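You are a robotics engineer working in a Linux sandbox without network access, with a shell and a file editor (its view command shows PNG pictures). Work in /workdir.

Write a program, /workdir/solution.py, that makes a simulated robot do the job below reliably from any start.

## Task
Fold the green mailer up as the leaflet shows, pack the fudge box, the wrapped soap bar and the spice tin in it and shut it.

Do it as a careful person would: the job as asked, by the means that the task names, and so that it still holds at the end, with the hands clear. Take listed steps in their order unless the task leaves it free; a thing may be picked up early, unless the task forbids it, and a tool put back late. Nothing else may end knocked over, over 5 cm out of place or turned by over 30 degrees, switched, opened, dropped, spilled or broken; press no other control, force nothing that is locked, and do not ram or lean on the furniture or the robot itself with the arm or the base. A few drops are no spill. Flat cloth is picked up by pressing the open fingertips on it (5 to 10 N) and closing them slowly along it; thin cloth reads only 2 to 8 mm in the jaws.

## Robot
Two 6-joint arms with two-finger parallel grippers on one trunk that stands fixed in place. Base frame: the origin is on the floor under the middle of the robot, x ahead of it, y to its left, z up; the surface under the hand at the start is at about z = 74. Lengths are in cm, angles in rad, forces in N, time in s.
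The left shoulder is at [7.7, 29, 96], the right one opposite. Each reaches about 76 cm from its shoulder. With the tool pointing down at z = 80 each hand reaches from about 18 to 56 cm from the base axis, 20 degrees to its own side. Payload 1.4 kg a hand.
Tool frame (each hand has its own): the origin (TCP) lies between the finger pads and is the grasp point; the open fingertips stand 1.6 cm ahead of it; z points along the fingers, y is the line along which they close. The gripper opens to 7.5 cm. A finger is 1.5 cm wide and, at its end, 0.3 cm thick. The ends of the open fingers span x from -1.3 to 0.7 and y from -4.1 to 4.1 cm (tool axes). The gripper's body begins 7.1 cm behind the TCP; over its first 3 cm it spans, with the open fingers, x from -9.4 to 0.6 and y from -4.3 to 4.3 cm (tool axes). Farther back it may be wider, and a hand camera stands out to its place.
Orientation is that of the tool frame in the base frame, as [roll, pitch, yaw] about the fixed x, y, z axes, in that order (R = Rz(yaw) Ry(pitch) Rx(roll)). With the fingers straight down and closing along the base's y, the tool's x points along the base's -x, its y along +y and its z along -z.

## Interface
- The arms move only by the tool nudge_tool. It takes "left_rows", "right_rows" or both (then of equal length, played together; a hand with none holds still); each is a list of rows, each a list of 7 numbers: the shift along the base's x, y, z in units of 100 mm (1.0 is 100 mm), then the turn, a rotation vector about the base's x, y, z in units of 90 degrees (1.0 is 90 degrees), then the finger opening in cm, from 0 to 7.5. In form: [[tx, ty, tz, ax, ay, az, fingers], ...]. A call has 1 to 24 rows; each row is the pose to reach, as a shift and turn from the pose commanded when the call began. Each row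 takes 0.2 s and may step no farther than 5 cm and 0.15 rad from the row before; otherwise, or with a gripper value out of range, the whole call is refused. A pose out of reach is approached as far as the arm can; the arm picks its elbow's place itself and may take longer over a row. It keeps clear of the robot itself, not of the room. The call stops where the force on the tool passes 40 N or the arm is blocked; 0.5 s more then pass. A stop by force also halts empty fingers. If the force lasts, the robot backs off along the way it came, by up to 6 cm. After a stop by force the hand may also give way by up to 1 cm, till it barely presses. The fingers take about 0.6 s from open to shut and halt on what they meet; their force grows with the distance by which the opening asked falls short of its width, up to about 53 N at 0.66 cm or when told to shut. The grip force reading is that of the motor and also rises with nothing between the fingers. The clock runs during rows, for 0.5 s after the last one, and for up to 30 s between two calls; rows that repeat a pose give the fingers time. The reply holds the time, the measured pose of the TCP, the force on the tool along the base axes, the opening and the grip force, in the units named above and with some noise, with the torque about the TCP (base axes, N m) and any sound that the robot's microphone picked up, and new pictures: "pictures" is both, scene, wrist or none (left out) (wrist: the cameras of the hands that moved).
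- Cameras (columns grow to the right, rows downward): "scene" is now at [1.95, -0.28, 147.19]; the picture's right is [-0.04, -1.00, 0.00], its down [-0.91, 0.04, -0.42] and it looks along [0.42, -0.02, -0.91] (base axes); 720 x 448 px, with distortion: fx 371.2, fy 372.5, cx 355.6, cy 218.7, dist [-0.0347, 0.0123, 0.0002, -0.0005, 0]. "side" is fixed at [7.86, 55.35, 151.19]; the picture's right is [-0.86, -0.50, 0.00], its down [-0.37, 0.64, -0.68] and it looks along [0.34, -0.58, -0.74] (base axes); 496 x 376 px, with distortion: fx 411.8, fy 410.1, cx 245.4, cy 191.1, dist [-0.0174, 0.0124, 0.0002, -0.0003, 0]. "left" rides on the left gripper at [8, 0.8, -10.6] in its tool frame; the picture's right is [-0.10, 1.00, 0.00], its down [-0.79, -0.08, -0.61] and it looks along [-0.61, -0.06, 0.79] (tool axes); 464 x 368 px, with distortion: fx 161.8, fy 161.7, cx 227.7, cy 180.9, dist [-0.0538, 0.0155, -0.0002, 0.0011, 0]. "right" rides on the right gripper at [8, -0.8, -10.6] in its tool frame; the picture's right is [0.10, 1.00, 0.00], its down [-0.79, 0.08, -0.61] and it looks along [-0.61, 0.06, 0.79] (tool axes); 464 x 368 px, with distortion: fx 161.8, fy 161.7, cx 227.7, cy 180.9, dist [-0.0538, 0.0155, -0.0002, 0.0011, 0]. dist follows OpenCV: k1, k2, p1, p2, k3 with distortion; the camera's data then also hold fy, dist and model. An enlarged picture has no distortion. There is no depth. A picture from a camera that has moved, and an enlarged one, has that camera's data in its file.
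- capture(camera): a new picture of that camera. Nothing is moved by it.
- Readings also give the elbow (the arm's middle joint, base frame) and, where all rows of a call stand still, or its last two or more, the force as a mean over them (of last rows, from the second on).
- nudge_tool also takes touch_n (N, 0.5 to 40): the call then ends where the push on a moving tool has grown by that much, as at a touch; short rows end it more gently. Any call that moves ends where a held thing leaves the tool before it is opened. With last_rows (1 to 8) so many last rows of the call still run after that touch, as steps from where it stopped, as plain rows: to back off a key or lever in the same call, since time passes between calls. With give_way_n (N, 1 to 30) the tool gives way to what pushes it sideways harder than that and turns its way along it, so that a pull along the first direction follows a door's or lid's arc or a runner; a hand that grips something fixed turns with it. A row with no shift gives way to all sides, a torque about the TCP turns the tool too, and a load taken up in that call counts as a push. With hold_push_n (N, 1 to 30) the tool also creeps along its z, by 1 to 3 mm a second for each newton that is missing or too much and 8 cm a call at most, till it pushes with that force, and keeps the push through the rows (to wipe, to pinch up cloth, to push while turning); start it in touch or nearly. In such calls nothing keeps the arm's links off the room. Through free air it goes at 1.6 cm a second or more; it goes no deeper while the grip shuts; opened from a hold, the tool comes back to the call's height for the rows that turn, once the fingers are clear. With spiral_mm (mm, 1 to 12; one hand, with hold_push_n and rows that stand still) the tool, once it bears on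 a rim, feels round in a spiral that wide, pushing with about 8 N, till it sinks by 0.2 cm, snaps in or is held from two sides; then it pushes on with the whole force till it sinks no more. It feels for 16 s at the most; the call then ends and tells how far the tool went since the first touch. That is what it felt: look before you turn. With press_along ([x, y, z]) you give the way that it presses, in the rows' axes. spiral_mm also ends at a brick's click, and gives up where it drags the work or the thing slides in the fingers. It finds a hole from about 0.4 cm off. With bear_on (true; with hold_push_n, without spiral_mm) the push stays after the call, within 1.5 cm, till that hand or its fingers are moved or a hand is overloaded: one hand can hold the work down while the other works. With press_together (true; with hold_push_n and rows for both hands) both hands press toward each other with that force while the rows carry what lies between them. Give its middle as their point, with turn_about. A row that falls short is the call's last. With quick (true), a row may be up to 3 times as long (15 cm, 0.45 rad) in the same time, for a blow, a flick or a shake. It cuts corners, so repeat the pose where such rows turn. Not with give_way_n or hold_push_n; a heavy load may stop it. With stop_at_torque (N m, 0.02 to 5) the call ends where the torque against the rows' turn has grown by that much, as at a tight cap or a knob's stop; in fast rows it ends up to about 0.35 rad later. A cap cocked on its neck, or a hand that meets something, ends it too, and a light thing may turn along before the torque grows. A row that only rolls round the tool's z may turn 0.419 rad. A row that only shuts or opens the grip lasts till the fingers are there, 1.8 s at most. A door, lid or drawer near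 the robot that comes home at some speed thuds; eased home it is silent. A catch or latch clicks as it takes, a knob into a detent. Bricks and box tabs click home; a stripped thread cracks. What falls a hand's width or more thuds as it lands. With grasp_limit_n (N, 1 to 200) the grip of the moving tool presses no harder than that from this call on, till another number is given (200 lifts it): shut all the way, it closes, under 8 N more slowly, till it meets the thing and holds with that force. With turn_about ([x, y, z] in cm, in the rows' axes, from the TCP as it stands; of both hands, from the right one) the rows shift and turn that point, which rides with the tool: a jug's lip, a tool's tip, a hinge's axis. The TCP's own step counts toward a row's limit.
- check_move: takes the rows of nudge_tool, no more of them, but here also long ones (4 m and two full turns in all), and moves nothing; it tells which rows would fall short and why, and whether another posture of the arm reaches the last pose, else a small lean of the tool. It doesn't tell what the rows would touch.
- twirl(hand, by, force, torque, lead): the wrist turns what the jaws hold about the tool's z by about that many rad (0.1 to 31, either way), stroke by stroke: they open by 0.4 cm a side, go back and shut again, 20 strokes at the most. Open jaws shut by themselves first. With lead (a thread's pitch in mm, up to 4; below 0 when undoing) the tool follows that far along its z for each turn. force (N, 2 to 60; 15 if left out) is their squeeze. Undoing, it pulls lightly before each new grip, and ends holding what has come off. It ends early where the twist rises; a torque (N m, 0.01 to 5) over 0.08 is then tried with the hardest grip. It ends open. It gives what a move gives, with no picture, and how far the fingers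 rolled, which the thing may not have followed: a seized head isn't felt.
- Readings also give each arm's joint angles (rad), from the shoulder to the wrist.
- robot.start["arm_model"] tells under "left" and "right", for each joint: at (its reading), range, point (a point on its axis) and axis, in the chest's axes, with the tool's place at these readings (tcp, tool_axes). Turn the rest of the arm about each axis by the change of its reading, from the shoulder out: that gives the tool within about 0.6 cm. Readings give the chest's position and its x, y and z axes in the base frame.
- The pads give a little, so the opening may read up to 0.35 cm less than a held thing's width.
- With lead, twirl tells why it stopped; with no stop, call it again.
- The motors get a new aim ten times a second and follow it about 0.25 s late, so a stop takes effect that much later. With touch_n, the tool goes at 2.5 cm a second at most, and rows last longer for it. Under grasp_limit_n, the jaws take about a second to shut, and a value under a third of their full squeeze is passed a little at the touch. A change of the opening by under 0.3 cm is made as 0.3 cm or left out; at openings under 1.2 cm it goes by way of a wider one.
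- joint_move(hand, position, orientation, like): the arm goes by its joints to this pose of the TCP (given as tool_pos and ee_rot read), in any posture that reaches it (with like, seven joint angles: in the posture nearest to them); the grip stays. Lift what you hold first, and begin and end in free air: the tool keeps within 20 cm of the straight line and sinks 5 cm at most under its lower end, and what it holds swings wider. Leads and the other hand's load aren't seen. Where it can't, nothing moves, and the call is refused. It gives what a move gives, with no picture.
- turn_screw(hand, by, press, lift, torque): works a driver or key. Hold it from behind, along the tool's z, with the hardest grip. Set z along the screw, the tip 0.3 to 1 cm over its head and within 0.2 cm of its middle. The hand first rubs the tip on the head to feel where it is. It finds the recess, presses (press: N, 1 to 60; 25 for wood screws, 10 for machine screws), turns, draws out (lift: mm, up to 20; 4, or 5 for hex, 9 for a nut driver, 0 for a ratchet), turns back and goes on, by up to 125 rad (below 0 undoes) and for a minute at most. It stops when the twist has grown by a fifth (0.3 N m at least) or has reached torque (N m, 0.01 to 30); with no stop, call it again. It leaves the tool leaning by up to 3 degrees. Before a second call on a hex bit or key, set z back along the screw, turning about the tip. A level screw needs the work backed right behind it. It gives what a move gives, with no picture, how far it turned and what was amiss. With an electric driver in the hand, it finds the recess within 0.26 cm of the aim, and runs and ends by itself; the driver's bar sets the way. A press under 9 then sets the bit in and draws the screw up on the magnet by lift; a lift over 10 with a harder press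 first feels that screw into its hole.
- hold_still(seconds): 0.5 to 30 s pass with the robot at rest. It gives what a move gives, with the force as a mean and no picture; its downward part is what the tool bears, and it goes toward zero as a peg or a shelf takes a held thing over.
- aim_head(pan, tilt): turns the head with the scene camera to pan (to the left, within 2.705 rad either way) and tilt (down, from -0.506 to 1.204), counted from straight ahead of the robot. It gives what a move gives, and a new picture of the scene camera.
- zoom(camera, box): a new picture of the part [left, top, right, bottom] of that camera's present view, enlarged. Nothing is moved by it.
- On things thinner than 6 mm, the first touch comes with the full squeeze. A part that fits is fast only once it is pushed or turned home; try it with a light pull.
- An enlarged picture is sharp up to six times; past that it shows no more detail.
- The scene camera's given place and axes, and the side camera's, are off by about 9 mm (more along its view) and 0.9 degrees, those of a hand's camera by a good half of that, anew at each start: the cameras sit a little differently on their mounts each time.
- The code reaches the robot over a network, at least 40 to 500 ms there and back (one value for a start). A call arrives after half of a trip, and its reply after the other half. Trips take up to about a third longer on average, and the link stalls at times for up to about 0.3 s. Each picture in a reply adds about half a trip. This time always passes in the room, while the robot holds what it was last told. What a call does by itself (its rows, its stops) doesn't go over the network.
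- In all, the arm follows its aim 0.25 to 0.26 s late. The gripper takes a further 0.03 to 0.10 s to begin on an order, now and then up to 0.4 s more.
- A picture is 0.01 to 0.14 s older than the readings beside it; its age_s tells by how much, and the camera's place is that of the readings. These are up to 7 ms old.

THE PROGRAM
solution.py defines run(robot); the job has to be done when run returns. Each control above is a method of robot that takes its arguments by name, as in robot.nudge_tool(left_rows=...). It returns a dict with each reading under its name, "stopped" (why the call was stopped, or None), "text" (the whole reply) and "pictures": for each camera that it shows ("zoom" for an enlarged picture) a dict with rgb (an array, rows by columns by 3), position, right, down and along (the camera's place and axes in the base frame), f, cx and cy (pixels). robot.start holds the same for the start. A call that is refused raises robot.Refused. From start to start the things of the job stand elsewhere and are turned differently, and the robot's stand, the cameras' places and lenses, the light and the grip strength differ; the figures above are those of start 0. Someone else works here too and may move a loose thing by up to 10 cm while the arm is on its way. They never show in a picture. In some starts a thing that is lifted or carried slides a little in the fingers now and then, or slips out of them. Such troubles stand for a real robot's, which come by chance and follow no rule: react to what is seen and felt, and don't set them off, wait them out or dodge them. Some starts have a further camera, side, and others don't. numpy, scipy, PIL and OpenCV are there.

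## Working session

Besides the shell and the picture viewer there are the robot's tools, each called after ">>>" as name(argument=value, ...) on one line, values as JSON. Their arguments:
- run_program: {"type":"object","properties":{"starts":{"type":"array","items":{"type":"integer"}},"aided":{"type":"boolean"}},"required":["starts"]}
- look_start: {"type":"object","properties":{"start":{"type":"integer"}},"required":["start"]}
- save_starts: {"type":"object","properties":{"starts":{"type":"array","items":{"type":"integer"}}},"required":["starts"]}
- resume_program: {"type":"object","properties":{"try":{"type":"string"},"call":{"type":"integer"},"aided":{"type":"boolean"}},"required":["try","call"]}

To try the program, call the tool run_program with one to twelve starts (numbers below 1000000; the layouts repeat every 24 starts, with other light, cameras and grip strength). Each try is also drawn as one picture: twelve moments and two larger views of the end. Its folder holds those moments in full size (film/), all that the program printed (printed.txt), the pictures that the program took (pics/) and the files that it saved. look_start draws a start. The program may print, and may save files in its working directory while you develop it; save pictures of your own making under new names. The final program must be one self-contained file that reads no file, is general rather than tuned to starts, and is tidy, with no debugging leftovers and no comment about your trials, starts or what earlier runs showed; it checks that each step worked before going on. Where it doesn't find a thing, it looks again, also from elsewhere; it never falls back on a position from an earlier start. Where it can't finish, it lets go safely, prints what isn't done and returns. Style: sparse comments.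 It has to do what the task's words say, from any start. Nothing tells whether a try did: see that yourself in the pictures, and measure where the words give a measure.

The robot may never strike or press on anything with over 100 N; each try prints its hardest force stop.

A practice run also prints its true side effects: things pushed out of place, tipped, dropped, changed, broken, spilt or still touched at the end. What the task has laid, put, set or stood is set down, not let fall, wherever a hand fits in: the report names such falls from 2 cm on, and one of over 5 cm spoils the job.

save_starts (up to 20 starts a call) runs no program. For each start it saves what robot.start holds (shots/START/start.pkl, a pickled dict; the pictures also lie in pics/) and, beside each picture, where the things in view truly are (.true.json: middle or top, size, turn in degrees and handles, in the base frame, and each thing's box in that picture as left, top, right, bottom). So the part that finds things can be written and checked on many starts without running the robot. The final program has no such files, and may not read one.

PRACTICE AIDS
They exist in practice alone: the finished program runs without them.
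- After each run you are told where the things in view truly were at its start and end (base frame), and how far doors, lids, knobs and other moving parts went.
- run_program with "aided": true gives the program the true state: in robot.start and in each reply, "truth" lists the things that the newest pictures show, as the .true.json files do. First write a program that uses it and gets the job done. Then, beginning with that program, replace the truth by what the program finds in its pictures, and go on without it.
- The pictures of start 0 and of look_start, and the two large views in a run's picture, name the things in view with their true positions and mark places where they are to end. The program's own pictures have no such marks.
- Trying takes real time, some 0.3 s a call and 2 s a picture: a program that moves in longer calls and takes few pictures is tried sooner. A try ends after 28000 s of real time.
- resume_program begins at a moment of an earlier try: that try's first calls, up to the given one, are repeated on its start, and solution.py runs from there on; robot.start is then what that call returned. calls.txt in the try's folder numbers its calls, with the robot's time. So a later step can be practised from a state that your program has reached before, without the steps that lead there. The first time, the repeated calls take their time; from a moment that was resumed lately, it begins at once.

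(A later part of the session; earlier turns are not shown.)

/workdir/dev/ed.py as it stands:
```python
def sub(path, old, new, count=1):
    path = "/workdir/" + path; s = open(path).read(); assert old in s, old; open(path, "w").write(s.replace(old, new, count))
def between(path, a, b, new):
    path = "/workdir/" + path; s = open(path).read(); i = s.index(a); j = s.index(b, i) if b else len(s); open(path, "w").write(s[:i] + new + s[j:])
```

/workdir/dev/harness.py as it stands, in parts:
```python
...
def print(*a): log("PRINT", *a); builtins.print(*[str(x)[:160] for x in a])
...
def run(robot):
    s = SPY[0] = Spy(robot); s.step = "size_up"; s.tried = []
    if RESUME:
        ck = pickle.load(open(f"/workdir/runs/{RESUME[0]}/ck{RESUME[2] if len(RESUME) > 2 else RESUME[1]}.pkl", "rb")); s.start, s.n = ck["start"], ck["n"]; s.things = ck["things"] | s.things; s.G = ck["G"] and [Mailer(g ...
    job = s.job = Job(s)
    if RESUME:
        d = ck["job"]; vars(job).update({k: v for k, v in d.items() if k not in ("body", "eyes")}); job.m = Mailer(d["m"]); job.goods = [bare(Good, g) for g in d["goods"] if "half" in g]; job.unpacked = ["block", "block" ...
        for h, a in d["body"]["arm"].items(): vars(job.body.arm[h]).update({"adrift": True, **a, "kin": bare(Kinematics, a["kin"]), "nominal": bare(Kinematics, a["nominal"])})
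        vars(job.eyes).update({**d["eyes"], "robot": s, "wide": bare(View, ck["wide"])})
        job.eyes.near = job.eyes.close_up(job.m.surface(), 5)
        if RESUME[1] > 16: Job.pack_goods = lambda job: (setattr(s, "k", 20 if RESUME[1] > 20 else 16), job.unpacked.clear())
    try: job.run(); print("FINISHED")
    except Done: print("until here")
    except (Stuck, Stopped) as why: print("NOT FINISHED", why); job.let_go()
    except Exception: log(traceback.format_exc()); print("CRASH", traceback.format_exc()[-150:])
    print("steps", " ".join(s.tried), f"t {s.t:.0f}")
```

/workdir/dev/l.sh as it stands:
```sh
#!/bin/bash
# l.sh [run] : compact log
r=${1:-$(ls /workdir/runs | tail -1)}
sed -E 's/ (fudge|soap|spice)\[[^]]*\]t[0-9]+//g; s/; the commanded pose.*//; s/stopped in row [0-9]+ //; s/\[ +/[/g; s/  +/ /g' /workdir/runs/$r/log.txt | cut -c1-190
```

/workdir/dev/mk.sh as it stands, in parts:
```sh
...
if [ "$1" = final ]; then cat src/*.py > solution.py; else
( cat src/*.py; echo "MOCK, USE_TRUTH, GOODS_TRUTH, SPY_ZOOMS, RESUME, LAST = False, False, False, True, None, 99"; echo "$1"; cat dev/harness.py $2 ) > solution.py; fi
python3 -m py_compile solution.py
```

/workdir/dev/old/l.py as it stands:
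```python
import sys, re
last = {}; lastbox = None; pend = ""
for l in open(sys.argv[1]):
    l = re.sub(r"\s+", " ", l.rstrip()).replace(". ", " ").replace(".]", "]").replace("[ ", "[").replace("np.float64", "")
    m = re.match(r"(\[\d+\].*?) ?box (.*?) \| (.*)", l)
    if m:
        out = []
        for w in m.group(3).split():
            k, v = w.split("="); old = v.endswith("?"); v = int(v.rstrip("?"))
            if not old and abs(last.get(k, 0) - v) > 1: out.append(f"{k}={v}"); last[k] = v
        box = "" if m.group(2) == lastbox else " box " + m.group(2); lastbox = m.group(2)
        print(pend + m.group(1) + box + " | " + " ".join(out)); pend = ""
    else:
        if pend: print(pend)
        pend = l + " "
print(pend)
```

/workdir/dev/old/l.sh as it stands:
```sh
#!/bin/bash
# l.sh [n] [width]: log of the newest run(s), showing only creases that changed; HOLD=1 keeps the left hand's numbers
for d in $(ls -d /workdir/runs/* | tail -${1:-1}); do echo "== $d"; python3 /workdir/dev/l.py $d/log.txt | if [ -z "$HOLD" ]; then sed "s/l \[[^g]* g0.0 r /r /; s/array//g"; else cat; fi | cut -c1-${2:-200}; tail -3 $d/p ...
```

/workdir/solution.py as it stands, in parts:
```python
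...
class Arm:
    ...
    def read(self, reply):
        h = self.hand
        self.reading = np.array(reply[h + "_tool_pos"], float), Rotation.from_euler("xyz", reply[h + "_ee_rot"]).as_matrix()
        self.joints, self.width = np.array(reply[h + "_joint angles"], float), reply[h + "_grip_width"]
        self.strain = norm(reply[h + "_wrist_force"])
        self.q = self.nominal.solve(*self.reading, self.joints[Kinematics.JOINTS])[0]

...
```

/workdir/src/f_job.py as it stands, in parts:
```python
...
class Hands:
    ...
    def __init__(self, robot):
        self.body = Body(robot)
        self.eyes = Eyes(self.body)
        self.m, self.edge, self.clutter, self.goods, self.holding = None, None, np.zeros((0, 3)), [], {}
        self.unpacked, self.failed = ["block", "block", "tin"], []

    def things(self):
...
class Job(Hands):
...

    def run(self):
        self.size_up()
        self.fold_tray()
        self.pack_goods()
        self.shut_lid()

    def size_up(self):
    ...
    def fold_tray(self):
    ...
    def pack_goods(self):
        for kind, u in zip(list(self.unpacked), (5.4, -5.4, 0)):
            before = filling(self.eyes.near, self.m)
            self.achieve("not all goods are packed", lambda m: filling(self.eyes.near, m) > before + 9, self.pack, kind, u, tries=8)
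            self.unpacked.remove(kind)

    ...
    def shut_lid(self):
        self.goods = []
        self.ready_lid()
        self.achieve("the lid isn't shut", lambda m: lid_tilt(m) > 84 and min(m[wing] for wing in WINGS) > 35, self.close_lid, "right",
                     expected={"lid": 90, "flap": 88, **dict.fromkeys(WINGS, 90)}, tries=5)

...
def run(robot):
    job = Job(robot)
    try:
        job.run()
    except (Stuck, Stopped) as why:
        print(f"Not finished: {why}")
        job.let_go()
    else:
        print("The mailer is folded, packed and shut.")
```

>>> run_program(starts=[356,336,341,338,339,344], aided=true)

```text
start 356: the program ran to its end; ended at 972 s after 492 calls; force stops 0; side effects: none; picture: runs/119_start356/film.png
truly, at the start (base frame, cm): green mailer middle [41.6, -7.9, 74.1], turned -55.0 degrees; fudge box middle [37.5, -38.6, 75.0], turned -89.0 degrees; green mailer inside top [41.9, -7.7, 74.3], turned -55.0 degrees; wrapped soap bar middle [46.9, -34.8, 75.0], turned -103.0 degrees; spice tin middle [43.0, 24.4, 75.0], turned -99.0 degrees; green mailer left inner wall middle [30.3, 8.1, 74.1], turned to 0.0 degrees (shut 90.0, open 0.0); green mailer left wall top middle [32.2, 5.4, 74.1], turned to 0.0 degrees (shut 90.0, open 0.0); green mailer left outer wall middle [34.2, 2.6, 74.1], turned to -0.0 degrees (shut 90.0, open 0.0); green mailer left front ear middle [27.7, -3.1, 74.1], turned to -0.0 degrees (shut 90.0, open 0.0); green mailer right front ear middle [41.5, -22.7, 74.1], turned to -0.0 degrees (shut 90.0, open 0.0); green mailer front wall middle [34.5, -12.9, 74.1], turned to 0.0 degrees (shut 90.0, open 0.0); green mailer left back ear middle [41.7, 6.8, 74.1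], turned to 0.0 degrees (shut 90.0, open 0.0); green mailer right outer wall middle [49.0, -18.5, 74.1], turned to -0.0 degrees (shut 90.0, open 0.0); green mailer right wall top middle [51.0, -21.3, 74.1], turned to 0.0 degrees (shut 90.0, open 0.0); green mailer right inner wall middle [52.9, -24.0, 74.1], turned to 0.0 degrees (shut 90.0, open 0.0); green mailer left lid wing middle [49.4, 11.0, 74.1], turned to 0.0 degrees (shut 90.0, open 0.0)
truly, at the end (base frame, cm): green mailer middle [41.3, -2.9, 74.1], turned -93.0 degrees; fudge box middle [40.6, -8.3, 75.3], turned -2.0 degrees; green mailer inside top [41.7, -2.9, 74.3], turned -93.0 degrees; wrapped soap bar middle [41.5, 2.2, 75.3], turned 180.0 degrees; spice tin middle [41.3, -3.1, 75.3], turned -170.0 degrees; green mailer right wall top middle [40.8, -12.4, 80.3], turned to 89.1 degrees (shut 90.0, open 0.0); green mailer right front ear middle [37.6, -12.2, 77.1], turned to 89.5 degrees (shut 90.0, open 0.0); green mailer right outer wall middle [40.8, -12.7, 77.2], turned to 89.5 degrees (shut 90.0, open 0.0); green mailer right lid wing middle [40.8, -11.6, 77.9], turned to 89.0 degrees (shut 90.0, open 0.0); green mailer right inner wall middle [40.8, -12.0, 77.3], turned to 90.2 degrees (shut 90.0, open 0.0); green mailer right back ear middle [43.9, -12.5, 77.0], turned to 89.5 degrees (shut 90.0, open 0.0); green mailer left wall top middle [41.9, 6.6, 80.3], turned to 82.8 degrees (shut 90.0, open 0.0); green mailer left front ear middle [38.7, 6.8, 77.1], turned to 89.5 degrees (shut 90.0, open 0.0); green mailer left outer wall middle [41.9, 7.0, 77.2], turned to 89.6 degrees (shut 90.0, open 0.0); green mailer left inner wall middle [41.8, 6.3, 77.3], turned to 96.5 degrees (shut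 90.0, open 0.0); green mailer left lid wing middle [41.8, 5.9, 77.9], turned to 89.0 degrees (shut 90.0, open 0.0)
truly, parts that move: green mailer left inner wall turns from 90 (shut) to 0 (open) degrees: 0 at the start, 0 to 134.1 on the way, 96.5 at the end; green mailer left wall top turns from 90 (shut) to 0 (open) degrees: 0 at the start, -2.2 to 84.4 on the way, 82.8 at the end; green mailer left outer wall turns from 90 (shut) to 0 (open) degrees: -0 at the start, -4.9 to 92.4 on the way, 89.6 at the end; green mailer left front ear turns from 90 (shut) to 0 (open) degrees: -0 at the start, -77.7 to 172 on the way, 89.5 at the end; green mailer right front ear turns from 90 (shut) to 0 (open) degrees: -0 at the start, -77.7 to 172 on the way, 89.5 at the end; green mailer front wall turns from 90 (shut) to 0 (open) degrees: 0 at the start, 0 to 161.1 on the way, 89.1 at the end; green mailer left back ear turns from 90 (shut) to 0 (open) degrees: 0 at the start, -22.4 to 161.7 on the way, 89.5 at the end; green mailer right outer wall turns from 90 (shut) to 0 (open) degrees: -0 at the start, -3.7 to 97.8 on the way, 89.5 at the end
FINISHED
steps 1 2 3 4 5 6 7 8 9 11 12 13 14 15 16 18 19 20 21 t 972

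start 336: the program ran to its end; ended at 1005 s after 492 calls; force stops 0; side effects: none; picture: runs/119_start336/film.png
truly, at the start (base frame, cm): green mailer middle [34.6, 8.0, 74.1], turned -55.0 degrees; fudge box middle [31.2, -31.0, 75.0], turned -99.0 degrees; green mailer inside top [34.9, 8.2, 74.3], turned -55.0 degrees; wrapped soap bar middle [42.9, -33.5, 75.0], turned -107.0 degrees; spice tin middle [35.7, 29.9, 75.0], turned -105.0 degrees; green mailer right front ear middle [34.5, -6.8, 74.1], turned to -0.0 degrees (shut 90.0, open 0.0); green mailer right inner wall middle [45.9, -8.1, 74.1], turned to 0.0 degrees (shut 90.0, open 0.0); green mailer left outer wall middle [27.2, 18.5, 74.1], turned to -0.0 degrees (shut 90.0, open 0.0); green mailer right wall top middle [44.0, -5.3, 74.1], turned to 0.0 degrees (shut 90.0, open 0.0); green mailer left wall top middle [25.2, 21.3, 74.1], turned to 0.0 degrees (shut 90.0, open 0.0); green mailer left back ear middle [34.7, 22.7, 74.1], turned to 0.0 degrees (shut 90.0, open 0.0); green mailer right outer wall middle [42.1, -2.6, 74.1], turned to -0.0 degrees (shut 90.0, open 0.0); green mailer left front ear middle [20.7, 12.8, 74.1], turned to -0.0 degrees (shut 90.0, open 0.0); green mailer left inner wall middle [23.3, 24.0, 74.1], turned to 0.0 degrees (shut 90.0, open 0.0); green mailer back wall middle [41.7, 13.0, 74.1], turned to -0.0 degrees (shut 90.0, open 0.0); green mailer front wall middle [27.5, 3.0, 74.1], turned to 0.0 degrees (shut 90.0, open 0.0)
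truly, at the end (base frame, cm): green mailer middle [38.8, -0.4, 74.1], turned -87.0 degrees; fudge box middle [39.0, -5.9, 75.3], turned -177.0 degrees; green mailer inside top [39.2, -0.4, 74.3], turned -87.0 degrees; wrapped soap bar middle [38.7, 4.8, 75.3], turned -176.0 degrees; spice tin middle [38.7, -0.1, 75.3], turned 153.0 degrees; green mailer right wall top middle [39.3, -9.9, 80.3], turned to 89.8 degrees (shut 90.0, open 0.0); green mailer left wall top middle [38.4, 9.1, 80.3], turned to 80.1 degrees (shut 90.0, open 0.0); green mailer right front ear middle [36.1, -10.0, 77.1], turned to 89.5 degrees (shut 90.0, open 0.0); green mailer right outer wall middle [39.3, -10.2, 77.2], turned to 89.6 degrees (shut 90.0, open 0.0); green mailer left front ear middle [35.2, 9.0, 77.1], turned to 89.5 degrees (shut 90.0, open 0.0); green mailer right inner wall middle [39.2, -9.5, 77.3], turned to 89.6 degrees (shut 90.0, open 0.0); green mailer left outer wall middle [38.4, 9.4, 77.2], turned to 89.6 degrees (shut 90.0, open 0.0); green mailer right lid wing middle [39.3, -9.1, 77.8], turned to 89.0 degrees (shut 90.0, open 0.0); green mailer left inner wall middle [38.4, 8.7, 77.4], turned to 99.1 degrees (shut 90.0, open 0.0); green mailer left lid wing middle [38.5, 8.3, 77.8], turned to 89.0 degrees (shut 90.0, open 0.0); green mailer right back ear middle [42.3, -9.8, 77.0], turned to 89.5 degrees (shut 90.0, open 0.0)
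truly, parts that move: green mailer right front ear turns from 90 (shut) to 0 (open) degrees: -0 at the start, -73.7 to 172 on the way, 89.5 at the end; green mailer right inner wall turns from 90 (shut) to 0 (open) degrees: 0 at the start, 0 to 134.7 on the way, 89.6 at the end; green mailer left outer wall turns from 90 (shut) to 0 (open) degrees: -0 at the start, -6.5 to 91.4 on the way, 89.6 at the end; green mailer right wall top turns from 90 (shut) to 0 (open) degrees: 0 at the start, -1.8 to 93.6 on the way, 89.8 at the end; green mailer left wall top turns from 90 (shut) to 0 (open) degrees: 0 at the start, -2.1 to 82.2 on the way, 80.1 at the end; green mailer left back ear turns from 90 (shut) to 0 (open) degrees: 0 at the start, -21.5 to 162.4 on the way, 89.5 at the end; green mailer right outer wall turns from 90 (shut) to 0 (open) degrees: -0 at the start, -6.3 to 95.2 on the way, 89.6 at the end; green mailer left front ear turns from 90 (shut) to 0 (open) degrees: -0 at the start, -73.7 to 172 on the way, 89.5 at the end
FINISHED
steps 1 2 3 4 5 6 7 8 9 11 12 13 14 15 16 18 19 20 21 t 1004

start 341: the program ran to its end; ended at 1126 s after 488 calls; force stops 0; side effects: none; picture: runs/119_start341/film.png
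truly, at the start (base frame, cm): green mailer middle [46.4, -3.9, 74.1], turned -71.0 degrees; fudge box middle [41.4, -41.9, 75.0], turned -70.0 degrees; green mailer inside top [46.7, -3.7, 74.3], turned -71.0 degrees; wrapped soap bar middle [53.0, -41.6, 75.0], turned -89.0 degrees; spice tin middle [50.2, 20.1, 75.0], turned -77.0 degrees; green mailer left front ear middle [34.4, 4.7, 74.1], turned to -0.0 degrees (shut 90.0, open 0.0); green mailer left outer wall middle [42.2, 8.3, 74.1], turned to -0.0 degrees (shut 90.0, open 0.0); green mailer left wall top middle [41.1, 11.5, 74.1], turned to 0.0 degrees (shut 90.0, open 0.0); green mailer front wall middle [38.2, -6.7, 74.1], turned to 0.0 degrees (shut 90.0, open 0.0); green mailer left inner wall middle [40.0, 14.7, 74.1], turned to 0.0 degrees (shut 90.0, open 0.0); green mailer left back ear middle [50.6, 10.3, 74.1], turned to 0.0 degrees (shut 90.0, open 0.0); green mailer right front ear middle [42.2, -18.0, 74.1], turned to -0.0 degrees (shut 90.0, open 0.0); green mailer back wall middle [54.6, -1.0, 74.1], turned to -0.0 degrees (shut 90.0, open 0.0); green mailer right outer wall middle [50.6, -16.1, 74.1], turned to -0.0 degrees (shut 90.0, open 0.0); green mailer left lid wing middle [59.2, 12.1, 74.1], turned to 0.0 degrees (shut 90.0, open 0.0); green mailer right wall top middle [51.7, -19.3, 74.1], turned to 0.0 degrees (shut 90.0, open 0.0)
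truly, at the end (base frame, cm): green mailer middle [40.8, -0.1, 74.1], turned -90.0 degrees; fudge box middle [40.4, -5.4, 75.3], turned -1.0 degrees; green mailer inside top [41.2, -0.1, 74.3], turned -90.0 degrees; wrapped soap bar middle [40.6, 4.7, 75.3], turned 1.0 degrees; spice tin middle [40.4, -0.3, 75.3], turned -48.0 degrees; green mailer right wall top middle [40.8, -9.6, 80.3], turned to 84.8 degrees (shut 90.0, open 0.0); green mailer left wall top middle [40.9, 9.4, 80.3], turned to 82.0 degrees (shut 90.0, open 0.0); green mailer right front ear middle [37.6, -9.6, 77.1], turned to 89.5 degrees (shut 90.0, open 0.0); green mailer left front ear middle [37.7, 9.4, 77.1], turned to 89.5 degrees (shut 90.0, open 0.0); green mailer right outer wall middle [40.8, -9.9, 77.2], turned to 89.6 degrees (shut 90.0, open 0.0); green mailer left outer wall middle [40.9, 9.8, 77.2], turned to 89.6 degrees (shut 90.0, open 0.0); green mailer right inner wall middle [40.8, -9.2, 77.3], turned to 94.5 degrees (shut 90.0, open 0.0); green mailer right lid wing middle [40.9, -8.8, 77.8], turned to 89.0 degrees (shut 90.0, open 0.0); green mailer left inner wall middle [40.9, 9.1, 77.3], turned to 97.3 degrees (shut 90.0, open 0.0); green mailer left lid wing middle [40.9, 8.7, 77.8], turned to 89.0 degrees (shut 90.0, open 0.0); green mailer right back ear middle [43.9, -9.6, 77.0], turned to 89.5 degrees (shut 90.0, open 0.0)
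truly, parts that move: green mailer left front ear turns from 90 (shut) to 0 (open) degrees: -0 at the start, -76.1 to 172 on the way, 89.5 at the end; green mailer left outer wall turns from 90 (shut) to 0 (open) degrees: -0 at the start, -1.8 to 96.7 on the way, 89.6 at the end; green mailer left wall top turns from 90 (shut) to 0 (open) degrees: 0 at the start, -2 to 84.2 on the way, 82 at the end; green mailer front wall turns from 90 (shut) to 0 (open) degrees: 0 at the start, 0 to 160.7 on the way, 89.2 at the end; green mailer left inner wall turns from 90 (shut) to 0 (open) degrees: 0 at the start, 0 to 135.5 on the way, 97.3 at the end; green mailer left back ear turns from 90 (shut) to 0 (open) degrees: 0 at the start, -24.1 to 157.2 on the way, 89.5 at the end; green mailer right front ear turns from 90 (shut) to 0 (open) degrees: -0 at the start, -76.1 to 172 on the way, 89.5 at the end; green mailer back wall turns from 90 (shut) to 0 (open) degrees: -0 at the start, -0 to 147.8 on the way, 91.2 at the end
FINISHED
steps 1 2 3 4 5 6 7 8 9 11 12 13 14 15 16 18 19 20 21 t 1126

start 338: the program ran to its end; ended at 943 s after 466 calls; force stops 0; side effects: none; picture: runs/119_start338/film.png
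truly, at the start (base frame, cm): green mailer middle [38.6, 1.6, 74.1], turned -86.0 degrees; fudge box middle [34.6, -25.5, 75.0], turned -60.0 degrees; green mailer inside top [39.0, 1.6, 74.3], turned -86.0 degrees; wrapped soap bar middle [48.0, -25.0, 75.0], turned -90.0 degrees; spice tin middle [44.6, 35.1, 75.0], turned -100.0 degrees; green mailer left front ear middle [29.2, 12.9, 74.1], turned to -0.0 degrees (shut 90.0, open 0.0); green mailer right front ear middle [31.0, -11.0, 74.1], turned to -0.0 degrees (shut 90.0, open 0.0); green mailer left outer wall middle [37.6, 14.4, 74.1], turned to -0.0 degrees (shut 90.0, open 0.0); green mailer left wall top middle [37.4, 17.8, 74.1], turned to 0.0 degrees (shut 90.0, open 0.0); green mailer right wall top middle [39.8, -14.7, 74.1], turned to 0.0 degrees (shut 90.0, open 0.0); green mailer right inner wall middle [40.1, -18.0, 74.1], turned to 0.0 degrees (shut 90.0, open 0.0); green mailer right outer wall middle [39.6, -11.3, 74.1], turned to -0.0 degrees (shut 90.0, open 0.0); green mailer left inner wall middle [37.1, 21.1, 74.1], turned to 0.0 degrees (shut 90.0, open 0.0); green mailer front wall middle [30.0, 0.9, 74.1], turned to 0.0 degrees (shut 90.0, open 0.0); green mailer left back ear middle [46.3, 14.2, 74.1], turned to 0.0 degrees (shut 90.0, open 0.0); green mailer right back ear middle [48.1, -9.7, 74.1], turned to 0.0 degrees (shut 90.0, open 0.0)
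truly, at the end (base frame, cm): green mailer middle [41.4, 2.6, 74.1], turned -89.0 degrees; fudge box middle [41.5, -3.0, 75.3], turned 2.0 degrees; green mailer inside top [41.8, 2.6, 74.3], turned -89.0 degrees; wrapped soap bar middle [41.0, 7.3, 75.3], turned -175.0 degrees; spice tin middle [40.9, 2.4, 75.3], turned 162.0 degrees; green mailer left wall top middle [41.2, 12.1, 80.3], turned to 81.1 degrees (shut 90.0, open 0.0); green mailer left front ear middle [38.0, 12.0, 77.1], turned to 89.5 degrees (shut 90.0, open 0.0); green mailer left outer wall middle [41.2, 12.4, 77.2], turned to 89.6 degrees (shut 90.0, open 0.0); green mailer left inner wall middle [41.2, 11.7, 77.4], turned to 98.2 degrees (shut 90.0, open 0.0); green mailer left lid wing middle [41.3, 11.3, 77.8], turned to 89.0 degrees (shut 90.0, open 0.0); green mailer left back ear middle [44.3, 12.1, 77.0], turned to 89.5 degrees (shut 90.0, open 0.0); green mailer right wall top middle [41.6, -7.0, 80.3], turned to 84.6 degrees (shut 90.0, open 0.0); green mailer right front ear middle [38.4, -7.0, 77.1], turned to 89.5 degrees (shut 90.0, open 0.0); green mailer right outer wall middle [41.6, -7.3, 77.2], turned to 89.6 degrees (shut 90.0, open 0.0); green mailer right inner wall middle [41.6, -6.6, 77.3], turned to 94.7 degrees (shut 90.0, open 0.0); green mailer right lid wing middle [41.6, -6.2, 77.8], turned to 89.0 degrees (shut 90.0, open 0.0)
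truly, parts that move: green mailer left front ear turns from 90 (shut) to 0 (open) degrees: -0 at the start, -76.5 to 172 on the way, 89.5 at the end; green mailer right front ear turns from 90 (shut) to 0 (open) degrees: -0 at the start, -76.5 to 172 on the way, 89.5 at the end; green mailer left outer wall turns from 90 (shut) to 0 (open) degrees: -0 at the start, -6.4 to 90.5 on the way, 89.6 at the end; green mailer left wall top turns from 90 (shut) to 0 (open) degrees: 0 at the start, -1.3 to 82.9 on the way, 81.1 at the end; green mailer right wall top turns from 90 (shut) to 0 (open) degrees: 0 at the start, -2.3 to 88.2 on the way, 84.6 at the end; green mailer right inner wall turns from 90 (shut) to 0 (open) degrees: 0 at the start, 0 to 140.5 on the way, 94.7 at the end; green mailer right outer wall turns from 90 (shut) to 0 (open) degrees: -0 at the start, -3.9 to 96.7 on the way, 89.6 at the end; green mailer left inner wall turns from 90 (shut) to 0 (open) degrees: 0 at the start, 0 to 138.5 on the way, 98.2 at the end
FINISHED
steps 1 2 3 4 5 6 7 8 9 11 12 13 14 15 16 18 19 20 21 t 943

start 339: the program ran to its end; ended at 1109 s after 516 calls; force stops 0; side effects: none; picture: runs/119_start339/film.png
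truly, at the start (base frame, cm): green mailer middle [43.2, 7.7, 74.1], turned -143.0 degrees; fudge box middle [34.5, -30.1, 75.0], turned -93.0 degrees; green mailer inside top [43.5, 7.3, 74.3], turned -143.0 degrees; wrapped soap bar middle [48.0, -29.6, 75.0], turned -69.0 degrees; spice tin middle [43.6, 34.1, 75.0], turned -87.0 degrees; green mailer right front ear middle [28.5, 7.3, 74.1], turned to -0.0 degrees (shut 90.0, open 0.0); green mailer front wall middle [38.0, 14.6, 74.1], turned to 0.0 degrees (shut 90.0, open 0.0); green mailer right inner wall middle [27.6, -4.2, 74.1], turned to 0.0 degrees (shut 90.0, open 0.0); green mailer right wall top middle [30.3, -2.2, 74.1], turned to 0.0 degrees (shut 90.0, open 0.0); green mailer right outer wall middle [33.0, -0.1, 74.1], turned to -0.0 degrees (shut 90.0, open 0.0); green mailer right back ear middle [38.9, -6.4, 74.1], turned to 0.0 degrees (shut 90.0, open 0.0); green mailer left front ear middle [47.6, 21.7, 74.1], turned to -0.0 degrees (shut 90.0, open 0.0); green mailer right lid wing middle [45.0, -12.7, 74.1], turned to 0.0 degrees (shut 90.0, open 0.0); green mailer back wall middle [48.5, 0.7, 74.1], turned to -0.0 degrees (shut 90.0, open 0.0); green mailer left outer wall middle [53.5, 15.4, 74.1], turned to -0.0 degrees (shut 90.0, open 0.0); green mailer left wall top middle [56.2, 17.5, 74.1], turned to 0.0 degrees (shut 90.0, open 0.0)
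truly, at the end (base frame, cm): green mailer middle [41.5, -1.2, 74.1], turned -88.0 degrees; fudge box middle [41.7, -6.7, 75.3], turned -175.0 degrees; green mailer inside top [41.9, -1.2, 74.3], turned -88.0 degrees; wrapped soap bar middle [41.0, 3.6, 75.3], turned 5.0 degrees; spice tin middle [41.3, -1.4, 75.3], turned -170.0 degrees; green mailer right wall top middle [41.9, -10.7, 80.2], turned to 91.1 degrees (shut 90.0, open 0.0); green mailer right front ear middle [38.7, -10.9, 77.1], turned to 89.5 degrees (shut 90.0, open 0.0); green mailer right outer wall middle [41.9, -11.1, 77.2], turned to 89.6 degrees (shut 90.0, open 0.0); green mailer left wall top middle [41.1, 8.3, 80.3], turned to 81.6 degrees (shut 90.0, open 0.0); green mailer right inner wall middle [41.9, -10.4, 77.2], turned to 88.3 degrees (shut 90.0, open 0.0); green mailer right lid wing middle [41.9, -10.0, 77.8], turned to 89.0 degrees (shut 90.0, open 0.0); green mailer left front ear middle [37.9, 8.1, 77.1], turned to 89.5 degrees (shut 90.0, open 0.0); green mailer left outer wall middle [41.1, 8.6, 77.2], turned to 89.6 degrees (shut 90.0, open 0.0); green mailer right back ear middle [45.0, -10.6, 77.0], turned to 89.5 degrees (shut 90.0, open 0.0); green mailer left inner wall middle [41.1, 7.9, 77.4], turned to 97.7 degrees (shut 90.0, open 0.0); green mailer left lid wing middle [41.2, 7.5, 77.8], turned to 89.0 degrees (shut 90.0, open 0.0)
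truly, parts that move: green mailer right front ear turns from 90 (shut) to 0 (open) degrees: -0 at the start, -76 to 172 on the way, 89.5 at the end; green mailer front wall turns from 90 (shut) to 0 (open) degrees: 0 at the start, 0 to 160.6 on the way, 89.1 at the end; green mailer right inner wall turns from 90 (shut) to 0 (open) degrees: 0 at the start, 0 to 135.3 on the way, 88.3 at the end; green mailer right wall top turns from 90 (shut) to 0 (open) degrees: 0 at the start, -2.2 to 94.9 on the way, 91.1 at the end; green mailer right outer wall turns from 90 (shut) to 0 (open) degrees: -0 at the start, -10.1 to 99 on the way, 89.6 at the end; green mailer right back ear turns from 90 (shut) to 0 (open) degrees: 0 at the start, -22.6 to 157.3 on the way, 89.5 at the end; green mailer left front ear turns from 90 (shut) to 0 (open) degrees: -0 at the start, -76 to 172 on the way, 89.5 at the end; green mailer right lid wing turns from 90 (shut) to 0 (open) degrees: 0 at the start, -2 to 142.9 on the way, 89 at the end
FINISHED
steps 1 2 2 3 4 5 6 7 8 9 11 12 13 14 15 16 18 19 20 21 t 1109

start 344: the program ran to its end; ended at 1112 s after 493 calls; force stops 0; side effects: none; picture: runs/119_start344/film.png
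truly, at the start (base frame, cm): green mailer middle [45.7, 4.0, 74.1], turned -74.0 degrees; fudge box middle [42.5, -40.5, 75.0], turned -93.0 degrees; green mailer inside top [46.1, 4.1, 74.3], turned -74.0 degrees; wrapped soap bar middle [51.9, -34.2, 75.0], turned -93.0 degrees; spice tin middle [51.0, 26.5, 75.0], turned -72.0 degrees; green mailer left front ear middle [34.2, 13.2, 74.1], turned to -0.0 degrees (shut 90.0, open 0.0); green mailer front wall middle [37.3, 1.6, 74.1], turned to 0.0 degrees (shut 90.0, open 0.0); green mailer left outer wall middle [42.2, 16.4, 74.1], turned to -0.0 degrees (shut 90.0, open 0.0); green mailer left wall top middle [41.2, 19.7, 74.1], turned to 0.0 degrees (shut 90.0, open 0.0); green mailer left inner wall middle [40.3, 22.9, 74.1], turned to 0.0 degrees (shut 90.0, open 0.0); green mailer right front ear middle [40.7, -9.9, 74.1], turned to -0.0 degrees (shut 90.0, open 0.0); green mailer right inner wall middle [51.0, -14.9, 74.1], turned to 0.0 degrees (shut 90.0, open 0.0); green mailer right wall top middle [50.1, -11.7, 74.1], turned to 0.0 degrees (shut 90.0, open 0.0); green mailer left back ear middle [50.7, 17.9, 74.1], turned to 0.0 degrees (shut 90.0, open 0.0); green mailer right outer wall middle [49.2, -8.4, 74.1], turned to -0.0 degrees (shut 90.0, open 0.0); green mailer back wall middle [54.1, 6.4, 74.1], turned to -0.0 degrees (shut 90.0, open 0.0)
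truly, at the end (base frame, cm): green mailer middle [41.4, 0.7, 74.1], turned -94.0 degrees; fudge box middle [41.7, -4.2, 75.3], turned -2.0 degrees; green mailer inside top [41.8, 0.7, 74.3], turned -94.0 degrees; wrapped soap bar middle [41.5, 5.6, 75.3], turned 1.0 degrees; spice tin middle [41.4, 0.6, 75.3], turned -165.0 degrees; green mailer left wall top middle [42.0, 10.2, 80.2], turned to 91.9 degrees (shut 90.0, open 0.0); green mailer right wall top middle [40.7, -8.8, 80.3], turned to 82.1 degrees (shut 90.0, open 0.0); green mailer left front ear middle [38.8, 10.4, 77.1], turned to 89.5 degrees (shut 90.0, open 0.0); green mailer right front ear middle [37.6, -8.6, 77.1], turned to 89.5 degrees (shut 90.0, open 0.0); green mailer left outer wall middle [42.0, 10.5, 77.2], turned to 89.6 degrees (shut 90.0, open 0.0); green mailer right outer wall middle [40.7, -9.1, 77.2], turned to 89.6 degrees (shut 90.0, open 0.0); green mailer left inner wall middle [42.0, 9.8, 77.2], turned to 87.4 degrees (shut 90.0, open 0.0); green mailer left lid wing middle [42.0, 9.4, 77.8], turned to 89.0 degrees (shut 90.0, open 0.0); green mailer right inner wall middle [40.8, -8.4, 77.3], turned to 97.2 degrees (shut 90.0, open 0.0); green mailer right lid wing middle [40.9, -8.0, 77.8], turned to 89.0 degrees (shut 90.0, open 0.0); green mailer right back ear middle [43.8, -9.0, 77.0], turned to 89.5 degrees (shut 90.0, open 0.0)
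truly, parts that move: green mailer left front ear turns from 90 (shut) to 0 (open) degrees: -0 at the start, -74.4 to 172 on the way, 89.5 at the end; green mailer front wall turns from 90 (shut) to 0 (open) degrees: 0 at the start, 0 to 160.4 on the way, 89.3 at the end; green mailer left outer wall turns from 90 (shut) to 0 (open) degrees: -0 at the start, -1.7 to 97 on the way, 89.6 at the end; green mailer left wall top turns from 90 (shut) to 0 (open) degrees: 0 at the start, -2 to 95 on the way, 91.9 at the end; green mailer left inner wall turns from 90 (shut) to 0 (open) degrees: 0 at the start, 0 to 136 on the way, 87.4 at the end; green mailer right front ear turns from 90 (shut) to 0 (open) degrees: -0 at the start, -74.4 to 172 on the way, 89.5 at the end; green mailer right inner wall turns from 90 (shut) to 0 (open) degrees: 0 at the start, 0 to 137.4 on the way, 97.2 at the end; green mailer right wall top turns from 90 (shut) to 0 (open) degrees: 0 at the start, -1.7 to 83.4 on the way, 82.1 at the end
FINISHED
steps 1 2 3 4 5 6 7 8 9 11 13 14 15 16 18 19 20 21 t 1112
```

```bash
cd /workdir; for r in runs/119_*; do echo "#### $r"; dev/l.sh $(basename $r) | grep -E "ERR|PRINT|>>|SIDE|GOODS| F[3-9][0-9]" | grep -v "left the tool" | sed -E 's/^(LOOK\[[0-9]+\] \([^)]*\) s[0-9.]+).*ERR/\1 ERR/' | cut -c1-130; done | head -150
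```

```text
#### runs/119_start336
GOODS 3 block[30.3 -30.6] s0.82 e0.1,-0 tin[35.7 30.1] s0.79 e0.0,0 block[41.7 -33.2] s0.71 e0.3,-1
GOODS 3 block[30.3 -30.6] s0.82 e0.1,-0 tin[35.6 30.1] s0.81 e0.1,0 block[41.7 -33.2] s0.71 e0.3,-0
GOODS 3 block[30.3 -30.6] s0.82 e0.1,-1 tin[35.7 30.1] s0.82 e0.0,0 block[41.7 -33.2] s0.71 e0.3,-1
LOOK[133] (38.0,-0.7,-3) s0.92 ERR LW:-1/18
LOOK[248] (38.9,-0.2,-2) s0.93 ERR front:64/71
LOOK[256] (39.0,-0.2,-2) s0.94 ERR front:64/71
LOOK[261] (39.1,-0.3,-2) s0.93 ERR front:63/71
LOOK[269] (39.3,-0.3,-1) s0.91 ERR front:63/71
LOOK[274] (39.2,-0.3,-2) s0.90 ERR front:63/71
LOOK[291] (39.5,-0.2,-2) s0.83 ERR back:88/92
 >>[309] heard: click, click
 >>[331] right hand out of reach, approached as far as the arm can: row 1 (row 1: the arm can't take that pose from this posture; 
 >>[359] heard: click, click
GOODS 3 block[30.3 -30.6] s0.82 e0.1,-1 tin[35.6 30.1] s0.81 e0.1,0 block[41.7 -33.2] s0.72 e0.3,-0
GOODS 2 tin[35.7 30.1] s0.82 e0.0,0 block[41.7 -33.2] s0.71 e0.3,-1
GOODS 1 tin[35.7 30.2] s0.78 e0.0,0
LOOK[467] (39.5,-0.2,-0) s0.81 ERR LW:89/142
LOOK[472] (39.7,-0.2,2) s0.77 ERR flap:84/106 LW:90/142
LOOK[476] (39.7,-0.2,2) s0.77 ERR lid:43/50 flap:66/121
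LOOK[478] (39.7,-0.1,2) s0.67 ERR lid:41/57 flap:66/132
LOOK[481] (38.8,-0.2,2) s0.67 ERR flap:67/136
LOOK[489] (38.3,-0.2,2) s0.80 ERR LW:71/89 RW:67/89
SIDE lid 92/91 flap 79/88
PRINT FINISHED
PRINT steps 1 2 3 4 5 6 7 8 9 11 12 13 14 15 16 18 19 20 21 t 1004
#### runs/119_start338
GOODS 3 tin[44.2 35.1] s0.80 e0.0,0 block[48.1 -24.9] s0.73 e0.1,-1 block[34.8 -25.5] s0.71 e0.1,0
GOODS 3 tin[44.2 35.1] s0.81 e0.0,0 block[48.1 -24.9] s0.75 e0.1,-1 block[34.8 -25.5] s0.73 e0.1,0
LOOK[115] (38.4,0.1,-8) s0.79 ERR LW:1/19
LOOK[141] (35.0,3.6,-2) s0.92 ERR LW:1/19
LOOK[146] (35.0,3.7,-2) s0.92 ERR lroll:36/54
LOOK[221] (39.2,3.4,-1) s0.93 ERR front:64/69
LOOK[224] (39.2,3.2,-2) s0.92 ERR front:64/69
LOOK[229] (39.1,3.2,-1) s0.93 ERR front:64/69
LOOK[237] (39.2,3.2,-1) s0.91 ERR front:64/69
LOOK[242] (39.4,3.1,-2) s0.91 ERR front:63/69
LOOK[250] (39.5,3.1,-1) s0.90 ERR front:63/69
LOOK[255] (39.5,3.1,-2) s0.91 ERR front:63/69
LOOK[272] (39.4,3.2,-2) s0.81 ERR RBE:82/90
LOOK[283] (40.2,3.1,-2) s0.74 ERR RBE:82/90
 >>[289] heard: click, click
 >>[336] heard: click, click
GOODS 3 tin[44.2 35.1] s0.80 e0.0,0 block[34.8 -25.5] s0.75 e0.1,0 block[48.1 -24.9] s0.74 e0.1,-1
GOODS 2 tin[44.2 35.1] s0.81 e0.0,0 block[48.1 -24.9] s0.74 e0.1,-1
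GOODS 1 tin[44.2 35.1] s0.80 e0.0,0
LOOK[441] (41.7,2.8,1) s0.81 ERR LW:88/141
LOOK[446] (42.0,2.7,2) s0.76 ERR LW:87/141
LOOK[450] (42.0,2.7,2) s0.71 ERR flap:74/118
LOOK[452] (41.8,2.7,2) s0.64 ERR lid:45/62 flap:73/129 LW:79/88
LOOK[455] (41.7,2.6,2) s0.61 ERR flap:74/129
LOOK[463] (41.3,2.6,2) s0.78 ERR LW:68/89 RW:69/89
SIDE lid 92/91 flap 79/88
PRINT FINISHED
PRINT steps 1 2 3 4 5 6 7 8 9 11 12 13 14 15 16 18 19 20 21 t 943
#### runs/119_start339
GOODS 3 block[34.9 -30.3] s0.76 e0.1,-1 block[48.3 -29.7] s0.73 e0.2,-1 tin[43.2 34. ] s0.60 e0.2,0
GOODS 3 block[34.9 -30.3] s0.74 e0.1,-1 block[48.3 -29.7] s0.72 e0.1,-0 tin[43.2 34. ] s0.63 e0.1,0
GOODS 3 block[34.9 -30.3] s0.75 e0.1,-1 block[48.3 -29.7] s0.73 e0.1,0 tin[43.2 34. ] s0.62 e0.1,0
GOODS 3 block[34.9 -30.3] s0.76 e0.1,-1 block[48.3 -29.7] s0.73 e0.1,0 tin[43.2 34. ] s0.62 e0.1,0
LOOK[158] (37.5,-0.2,-1) s0.97 ERR LW:-1/18
LOOK[174] (38.0,-0.4,1) s0.96 ERR LW:-1/18
LOOK[183] (34.5,0.1,1) s0.98 ERR LW:-1/18
LOOK[265] (39.2,0.1,1) s0.95 ERR front:65/70
LOOK[268] (39.2,0.0,1) s0.96 ERR front:65/70
LOOK[273] (39.2,0.0,1) s0.95 ERR front:65/70
LOOK[281] (39.3,0.1,1) s0.96 ERR front:65/70
LOOK[286] (39.5,-0.0,1) s0.96 ERR front:64/70
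LOOK[294] (39.6,-0.0,1) s0.96 ERR front:64/70
LOOK[299] (39.7,-0.1,1) s0.96 ERR front:64/70
LOOK[316] (39.7,-0.1,1) s0.90 ERR back:88/92
 >>[335] heard: click, click
 >>[383] heard: click, click
GOODS 3 block[34.9 -30.3] s0.75 e0.1,-1 block[48.3 -29.7] s0.73 e0.1,0 tin[43.2 34. ] s0.67 e0.1,0
GOODS 2 block[48.3 -29.7] s0.74 e0.1,0 tin[43.2 34. ] s0.68 e0.1,0
GOODS 1 tin[43.2 34. ] s0.66 e0.1,0
LOOK[490] (42.1,-1.2,2) s0.82 ERR LW:90/142
LOOK[495] (42.3,-1.2,4) s0.81 ERR flap:81/113 LW:93/142
LOOK[500] (42.3,-1.2,5) s0.79 ERR flap:88/116
LOOK[502] (42.2,-1.2,5) s0.68 ERR lid:43/56 flap:73/128
LOOK[505] (41.7,-1.3,4) s0.67 ERR flap:71/135
LOOK[513] (41.5,-1.2,3) s0.83 ERR LW:71/89 RW:66/89
SIDE lid 92/91 flap 79/88
PRINT FINISHED
PRINT steps 1 2 2 3 4 5 6 7 8 9 11 12 13 14 15 16 18 19 20 21 t 1109
#### runs/119_start341
GOODS 3 tin[49.8 20.2] s0.81 e0.1,0 block[42.1 -41.9] s0.80 e0.1,0 block[53.7 -41.4] s0.63 e0.1,2
GOODS 3 tin[49.8 20.2] s0.80 e0.1,0 block[42.1 -41.9] s0.80 e0.1,0 block[53.7 -41.4] s0.63 e0.1,2
GOODS 3 block[42.1 -41.9] s0.80 e0.1,0 tin[49.8 20.2] s0.79 e0.1,0 block[53.7 -41.3] s0.64 e0.1,2
LOOK[247] (38.7,-0.0,-1) s0.94 ERR front:65/70
LOOK[250] (38.8,-0.0,-1) s0.94 ERR front:65/70
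LOOK[255] (38.8,0.0,-1) s0.94 ERR front:65/70
LOOK[263] (39.0,0.1,-2) s0.93 ERR front:64/70
LOOK[268] (39.0,-0.0,-2) s0.95 ERR front:64/70
LOOK[276] (39.1,-0.0,-1) s0.93 ERR front:64/70
LOOK[281] (39.2,0.0,-1) s0.93 ERR front:64/70
LOOK[298] (39.4,-0.1,-1) s0.91 ERR back:86/92 lid:2/-6
 >>[317] heard: click, click
 >>[363] heard: click, click
GOODS 3 tin[49.8 20.2] s0.84 e0.1,0 block[42.1 -41.9] s0.80 e0.1,0 block[53.7 -41.4] s0.63 e0.1,2
GOODS 2 tin[49.8 20.2] s0.85 e0.1,0 block[53.7 -41.4] s0.63 e0.1,2
GOODS 1 tin[49.8 20.2] s0.85 e0.1,0
LOOK[463] (41.2,-0.1,1) s0.82 ERR LW:88/143
LOOK[468] (41.4,-0.2,3) s0.75 ERR flap:75/111 LW:91/143
LOOK[472] (41.9,0.0,3) s0.76 ERR flap:76/114
LOOK[474] (41.9,0.0,3) s0.64 ERR lid:43/59 flap:74/130
LOOK[477] (41.7,0.0,3) s0.65 ERR flap:71/132
LOOK[485] (40.8,-0.1,1) s0.79 ERR LW:67/89 RW:70/89
SIDE lid 92/91 flap 79/88
PRINT FINISHED
PRINT steps 1 2 3 4 5 6 7 8 9 11 12 13 14 15 16 18 19 20 21 t 1126
#### runs/119_start344
GOODS 3 block[42.5 -40.6] s0.74 e0.2,0 tin[50.9 26.3] s0.69 e0.1,0 block[51.7 -34.3] s0.63 e0.1,-0
GOODS 3 block[42.5 -40.6] s0.74 e0.2,0 tin[50.9 26.3] s0.67 e0.1,0 block[51.8 -34.3] s0.60 e0.0,-4
LOOK[163] (35.6,-0.3,0) s0.90 ERR RW:-1/18
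LOOK[168] (35.6,-0.2,0) s0.90 ERR RW:-1/18
LOOK[245] (40.1,-0.2,2) s0.93 ERR front:65/70
LOOK[248] (40.1,-0.2,2) s0.93 ERR front:65/70
LOOK[253] (40.2,-0.1,2) s0.91 ERR front:65/70
LOOK[261] (40.3,-0.1,1) s0.93 ERR front:64/70
LOOK[266] (40.3,-0.1,1) s0.95 ERR front:64/70
LOOK[274] (40.4,-0.1,2) s0.92 ERR front:64/70 back:60/63
LOOK[279] (40.4,-0.1,2) s0.92 ERR front:64/70 back:60/63
LOOK[296] (40.7,-0.0,2) s0.89 ERR back:86/92 lid:4/-4
LOOK[318] (40.8,-0.0,-2) s0.88 ERR back:91/87
 >>[325] heard: click, click
 >>[361] heard: click, click
GOODS 3 block[42.5 -40.6] s0.74 e0.2,0 tin[50.9 26.3] s0.71 e0.1,0 block[51.7 -34.3] s0.64 e0.1,-0
GOODS 2 tin[50.8 26.3] s0.71 e0.1,0 block[51.6 -34.3] s0.59 e0.1,-2
GOODS 1 tin[50.9 26.3] s0.69 e0.1,0
LOOK[468] (41.3,0.6,-6) s0.80 ERR LW:88/143
LOOK[473] (41.6,0.5,-4) s0.74 ERR flap:70/106 LW:88/143
LOOK[477] (41.6,0.5,-4) s0.72 ERR lid:45/53 flap:70/118
LOOK[479] (41.6,0.6,-4) s0.71 ERR lid:45/63 flap:69/128
LOOK[482] (41.5,0.6,-4) s0.66 ERR flap:70/127
LOOK[490] (41.3,0.6,-4) s0.78 ERR LW:66/89 RW:72/89
SIDE lid 92/91 flap 79/88
PRINT FINISHED
PRINT steps 1 2 3 4 5 6 7 8 9 11 13 14 15 16 18 19 20 21 t 1112
#### runs/119_start356
GOODS 3 block[38. -38.7] s0.71 e0.0,0 tin[42.8 24.4] s0.70 e0.1,0 block[47.3 -34.7] s0.67 e0.1,-0
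GOODS 3 block[38. -38.7] s0.71 e0.0,0 tin[42.8 24.4] s0.68 e0.1,0 block[47.3 -34.7] s0.66 e0.1,-0
GOODS 3 block[38. -38.7] s0.72 e0.0,0 tin[42.8 24.5] s0.69 e0.1,0 block[47.3 -34.7] s0.66 e0.1,-0
LOOK[134] (39.4,-0.2,-2) s0.92 ERR LW:0/19
LOOK[242] (39.0,-2.6,0) s0.94 ERR front:65/70
LOOK[245] (39.0,-2.7,0) s0.95 ERR front:65/70
LOOK[250] (39.0,-2.6,0) s0.94 ERR front:65/70
LOOK[258] (39.2,-2.6,0) s0.94 ERR front:64/70
LOOK[263] (39.2,-2.8,0) s0.96 ERR front:64/70
LOOK[271] (39.4,-2.8,0) s0.94 ERR front:63/70
```

View /workdir/runs/119_start336/film.png

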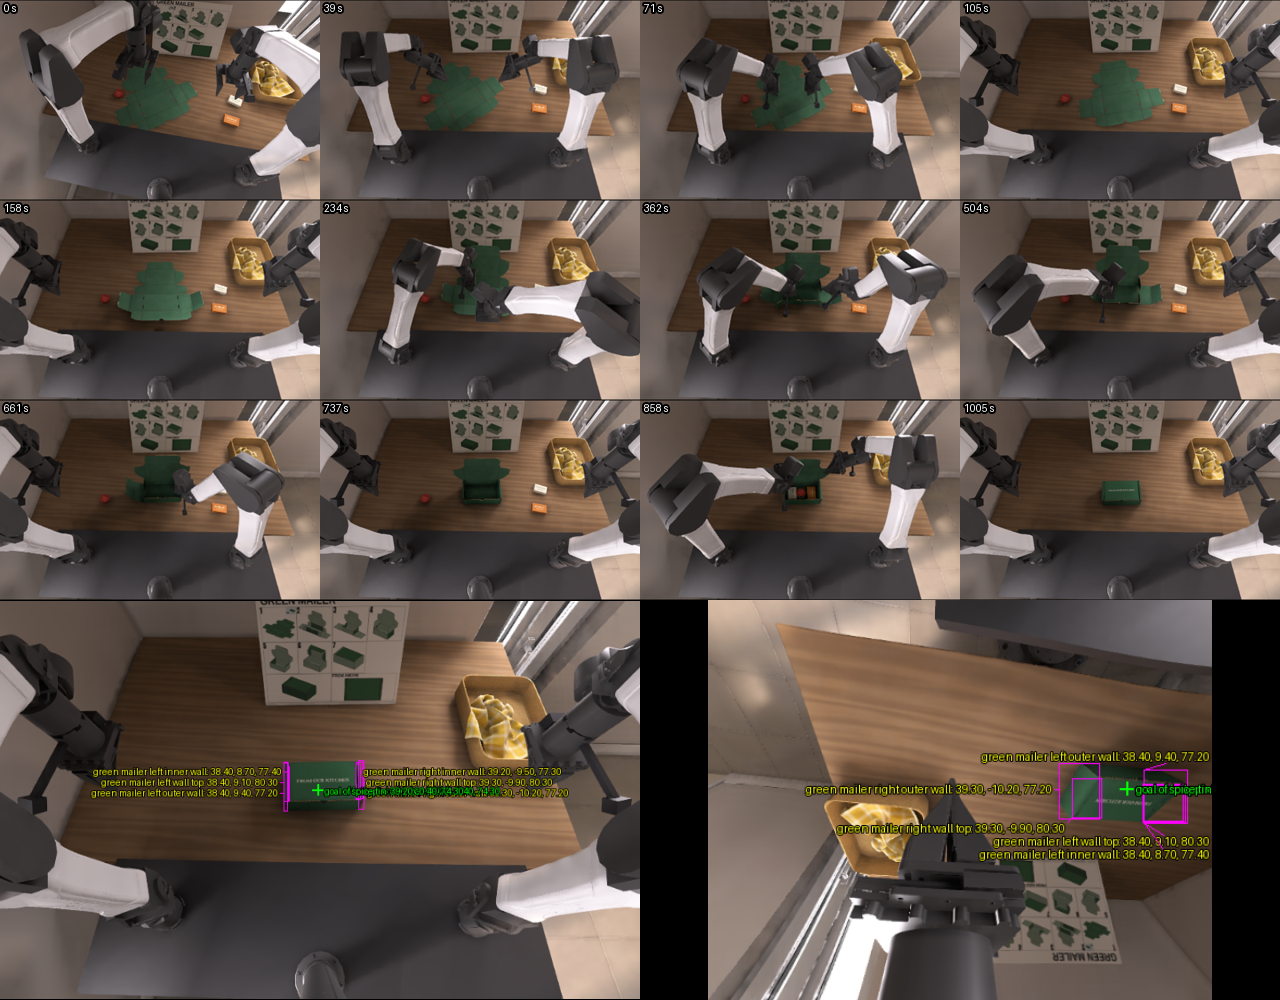

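```bash
cd /workdir && python3 - <<'E'
exec(open('dev/ed.py').read())
sub('src/f_job.py', '''    def run(self):
        self.size_up()
        self.fold_tray()
        self.pack_goods()
        self.shut_lid()
''', '''    def run(self):
        self.size_up()
        for stage in (self.fold_tray, self.pack_goods, self.shut_lid):
            stage()
            self.undone.pop(0)
''')
sub('src/f_job.py', '''        self.unpacked, self.failed = ["block", "block", "tin"], []
''', '''        self.undone, self.unpacked, self.failed = ["folded", "packed", "shut"], ["block", "block", "tin"], []
''')
sub('src/f_job.py', '''    except (Stuck, Stopped) as why:
        print(f"Not finished: {why}")
''', '''    except (Stuck, Stopped, robot.Refused) as why:
        print(f"The mailer is not {', not '.join(job.undone)}: {why}")
''')
sub('dev/harness.py', '''job.failed = []; job.body''', '''job.failed = []; job.undone = [1, 2, 3]; job.body''')
E
tail -c 50 src/c_vision.py | od -c | tail -3; printf '\n\n' >> src/c_vision.py; dev/mk.sh final; python3 -m pyflakes solution.py 2>&1 | head; grep -n -B3 "^# -----" solution.py | head -60; awk 'length > 140' solution.py | wc -l
```

```text
0000040   s   u   m   (   )       *       C   E   L   L       *   *    
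0000060   2  \n
0000062
python3.13: No module named pyflakes
75-HAND_CORNERS = vec((-9.4, -5, -9), (-9.4, 5, -9), (11, -4.4, -11.7), (11, 4.4, -11.7))
76-
77-
78:# ---------------------------------------------------------------- the arms
--
335-        return out
336-
337-
338:# ---------------------------------------------------------------- the mailer
--
449-        return Goal(self.point(mirror * point) - R @ (at * vec(1, SIDE[hand], 1)), R, grip, self.R @ (mirror * force))
450-
451-
452:# ---------------------------------------------------------------- ways through free air
--
501-        return [Goal(*kin.pose(q), opening, q=q) for q, opening in zip((*vias[np.argmin(sum(costs(vias)))], end), (grip, grip, goal.grip))]
502-
503-
504:# ---------------------------------------------------------------- pictures
--
659-    return np.concatenate(points)
660-
661-
662:# ---------------------------------------------------------------- the goods
--
759-    return unlike_card(view.sample(view.image, view.pixels(mailer.point(places)))).sum() * CELL ** 2
760-
761-
762:# ---------------------------------------------------------------- following the folds
--
893-    return Mailer(best), watch.support(best)
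894-
895-
896:# ---------------------------------------------------------------- the cameras
--
1007-        return found
1008-
1009-
1010:# ---------------------------------------------------------------- where the fingers go
--
1195-          ((13, -3, 15), slant(16, 20), OUTWARD), ((15, -2, 9), tilted(0, 20)[0], OUTWARD), ((15, -4, 7), slant(18, 4), OUTWARD)]
1196-
1197-
1198:# ---------------------------------------------------------------- the job
2
```

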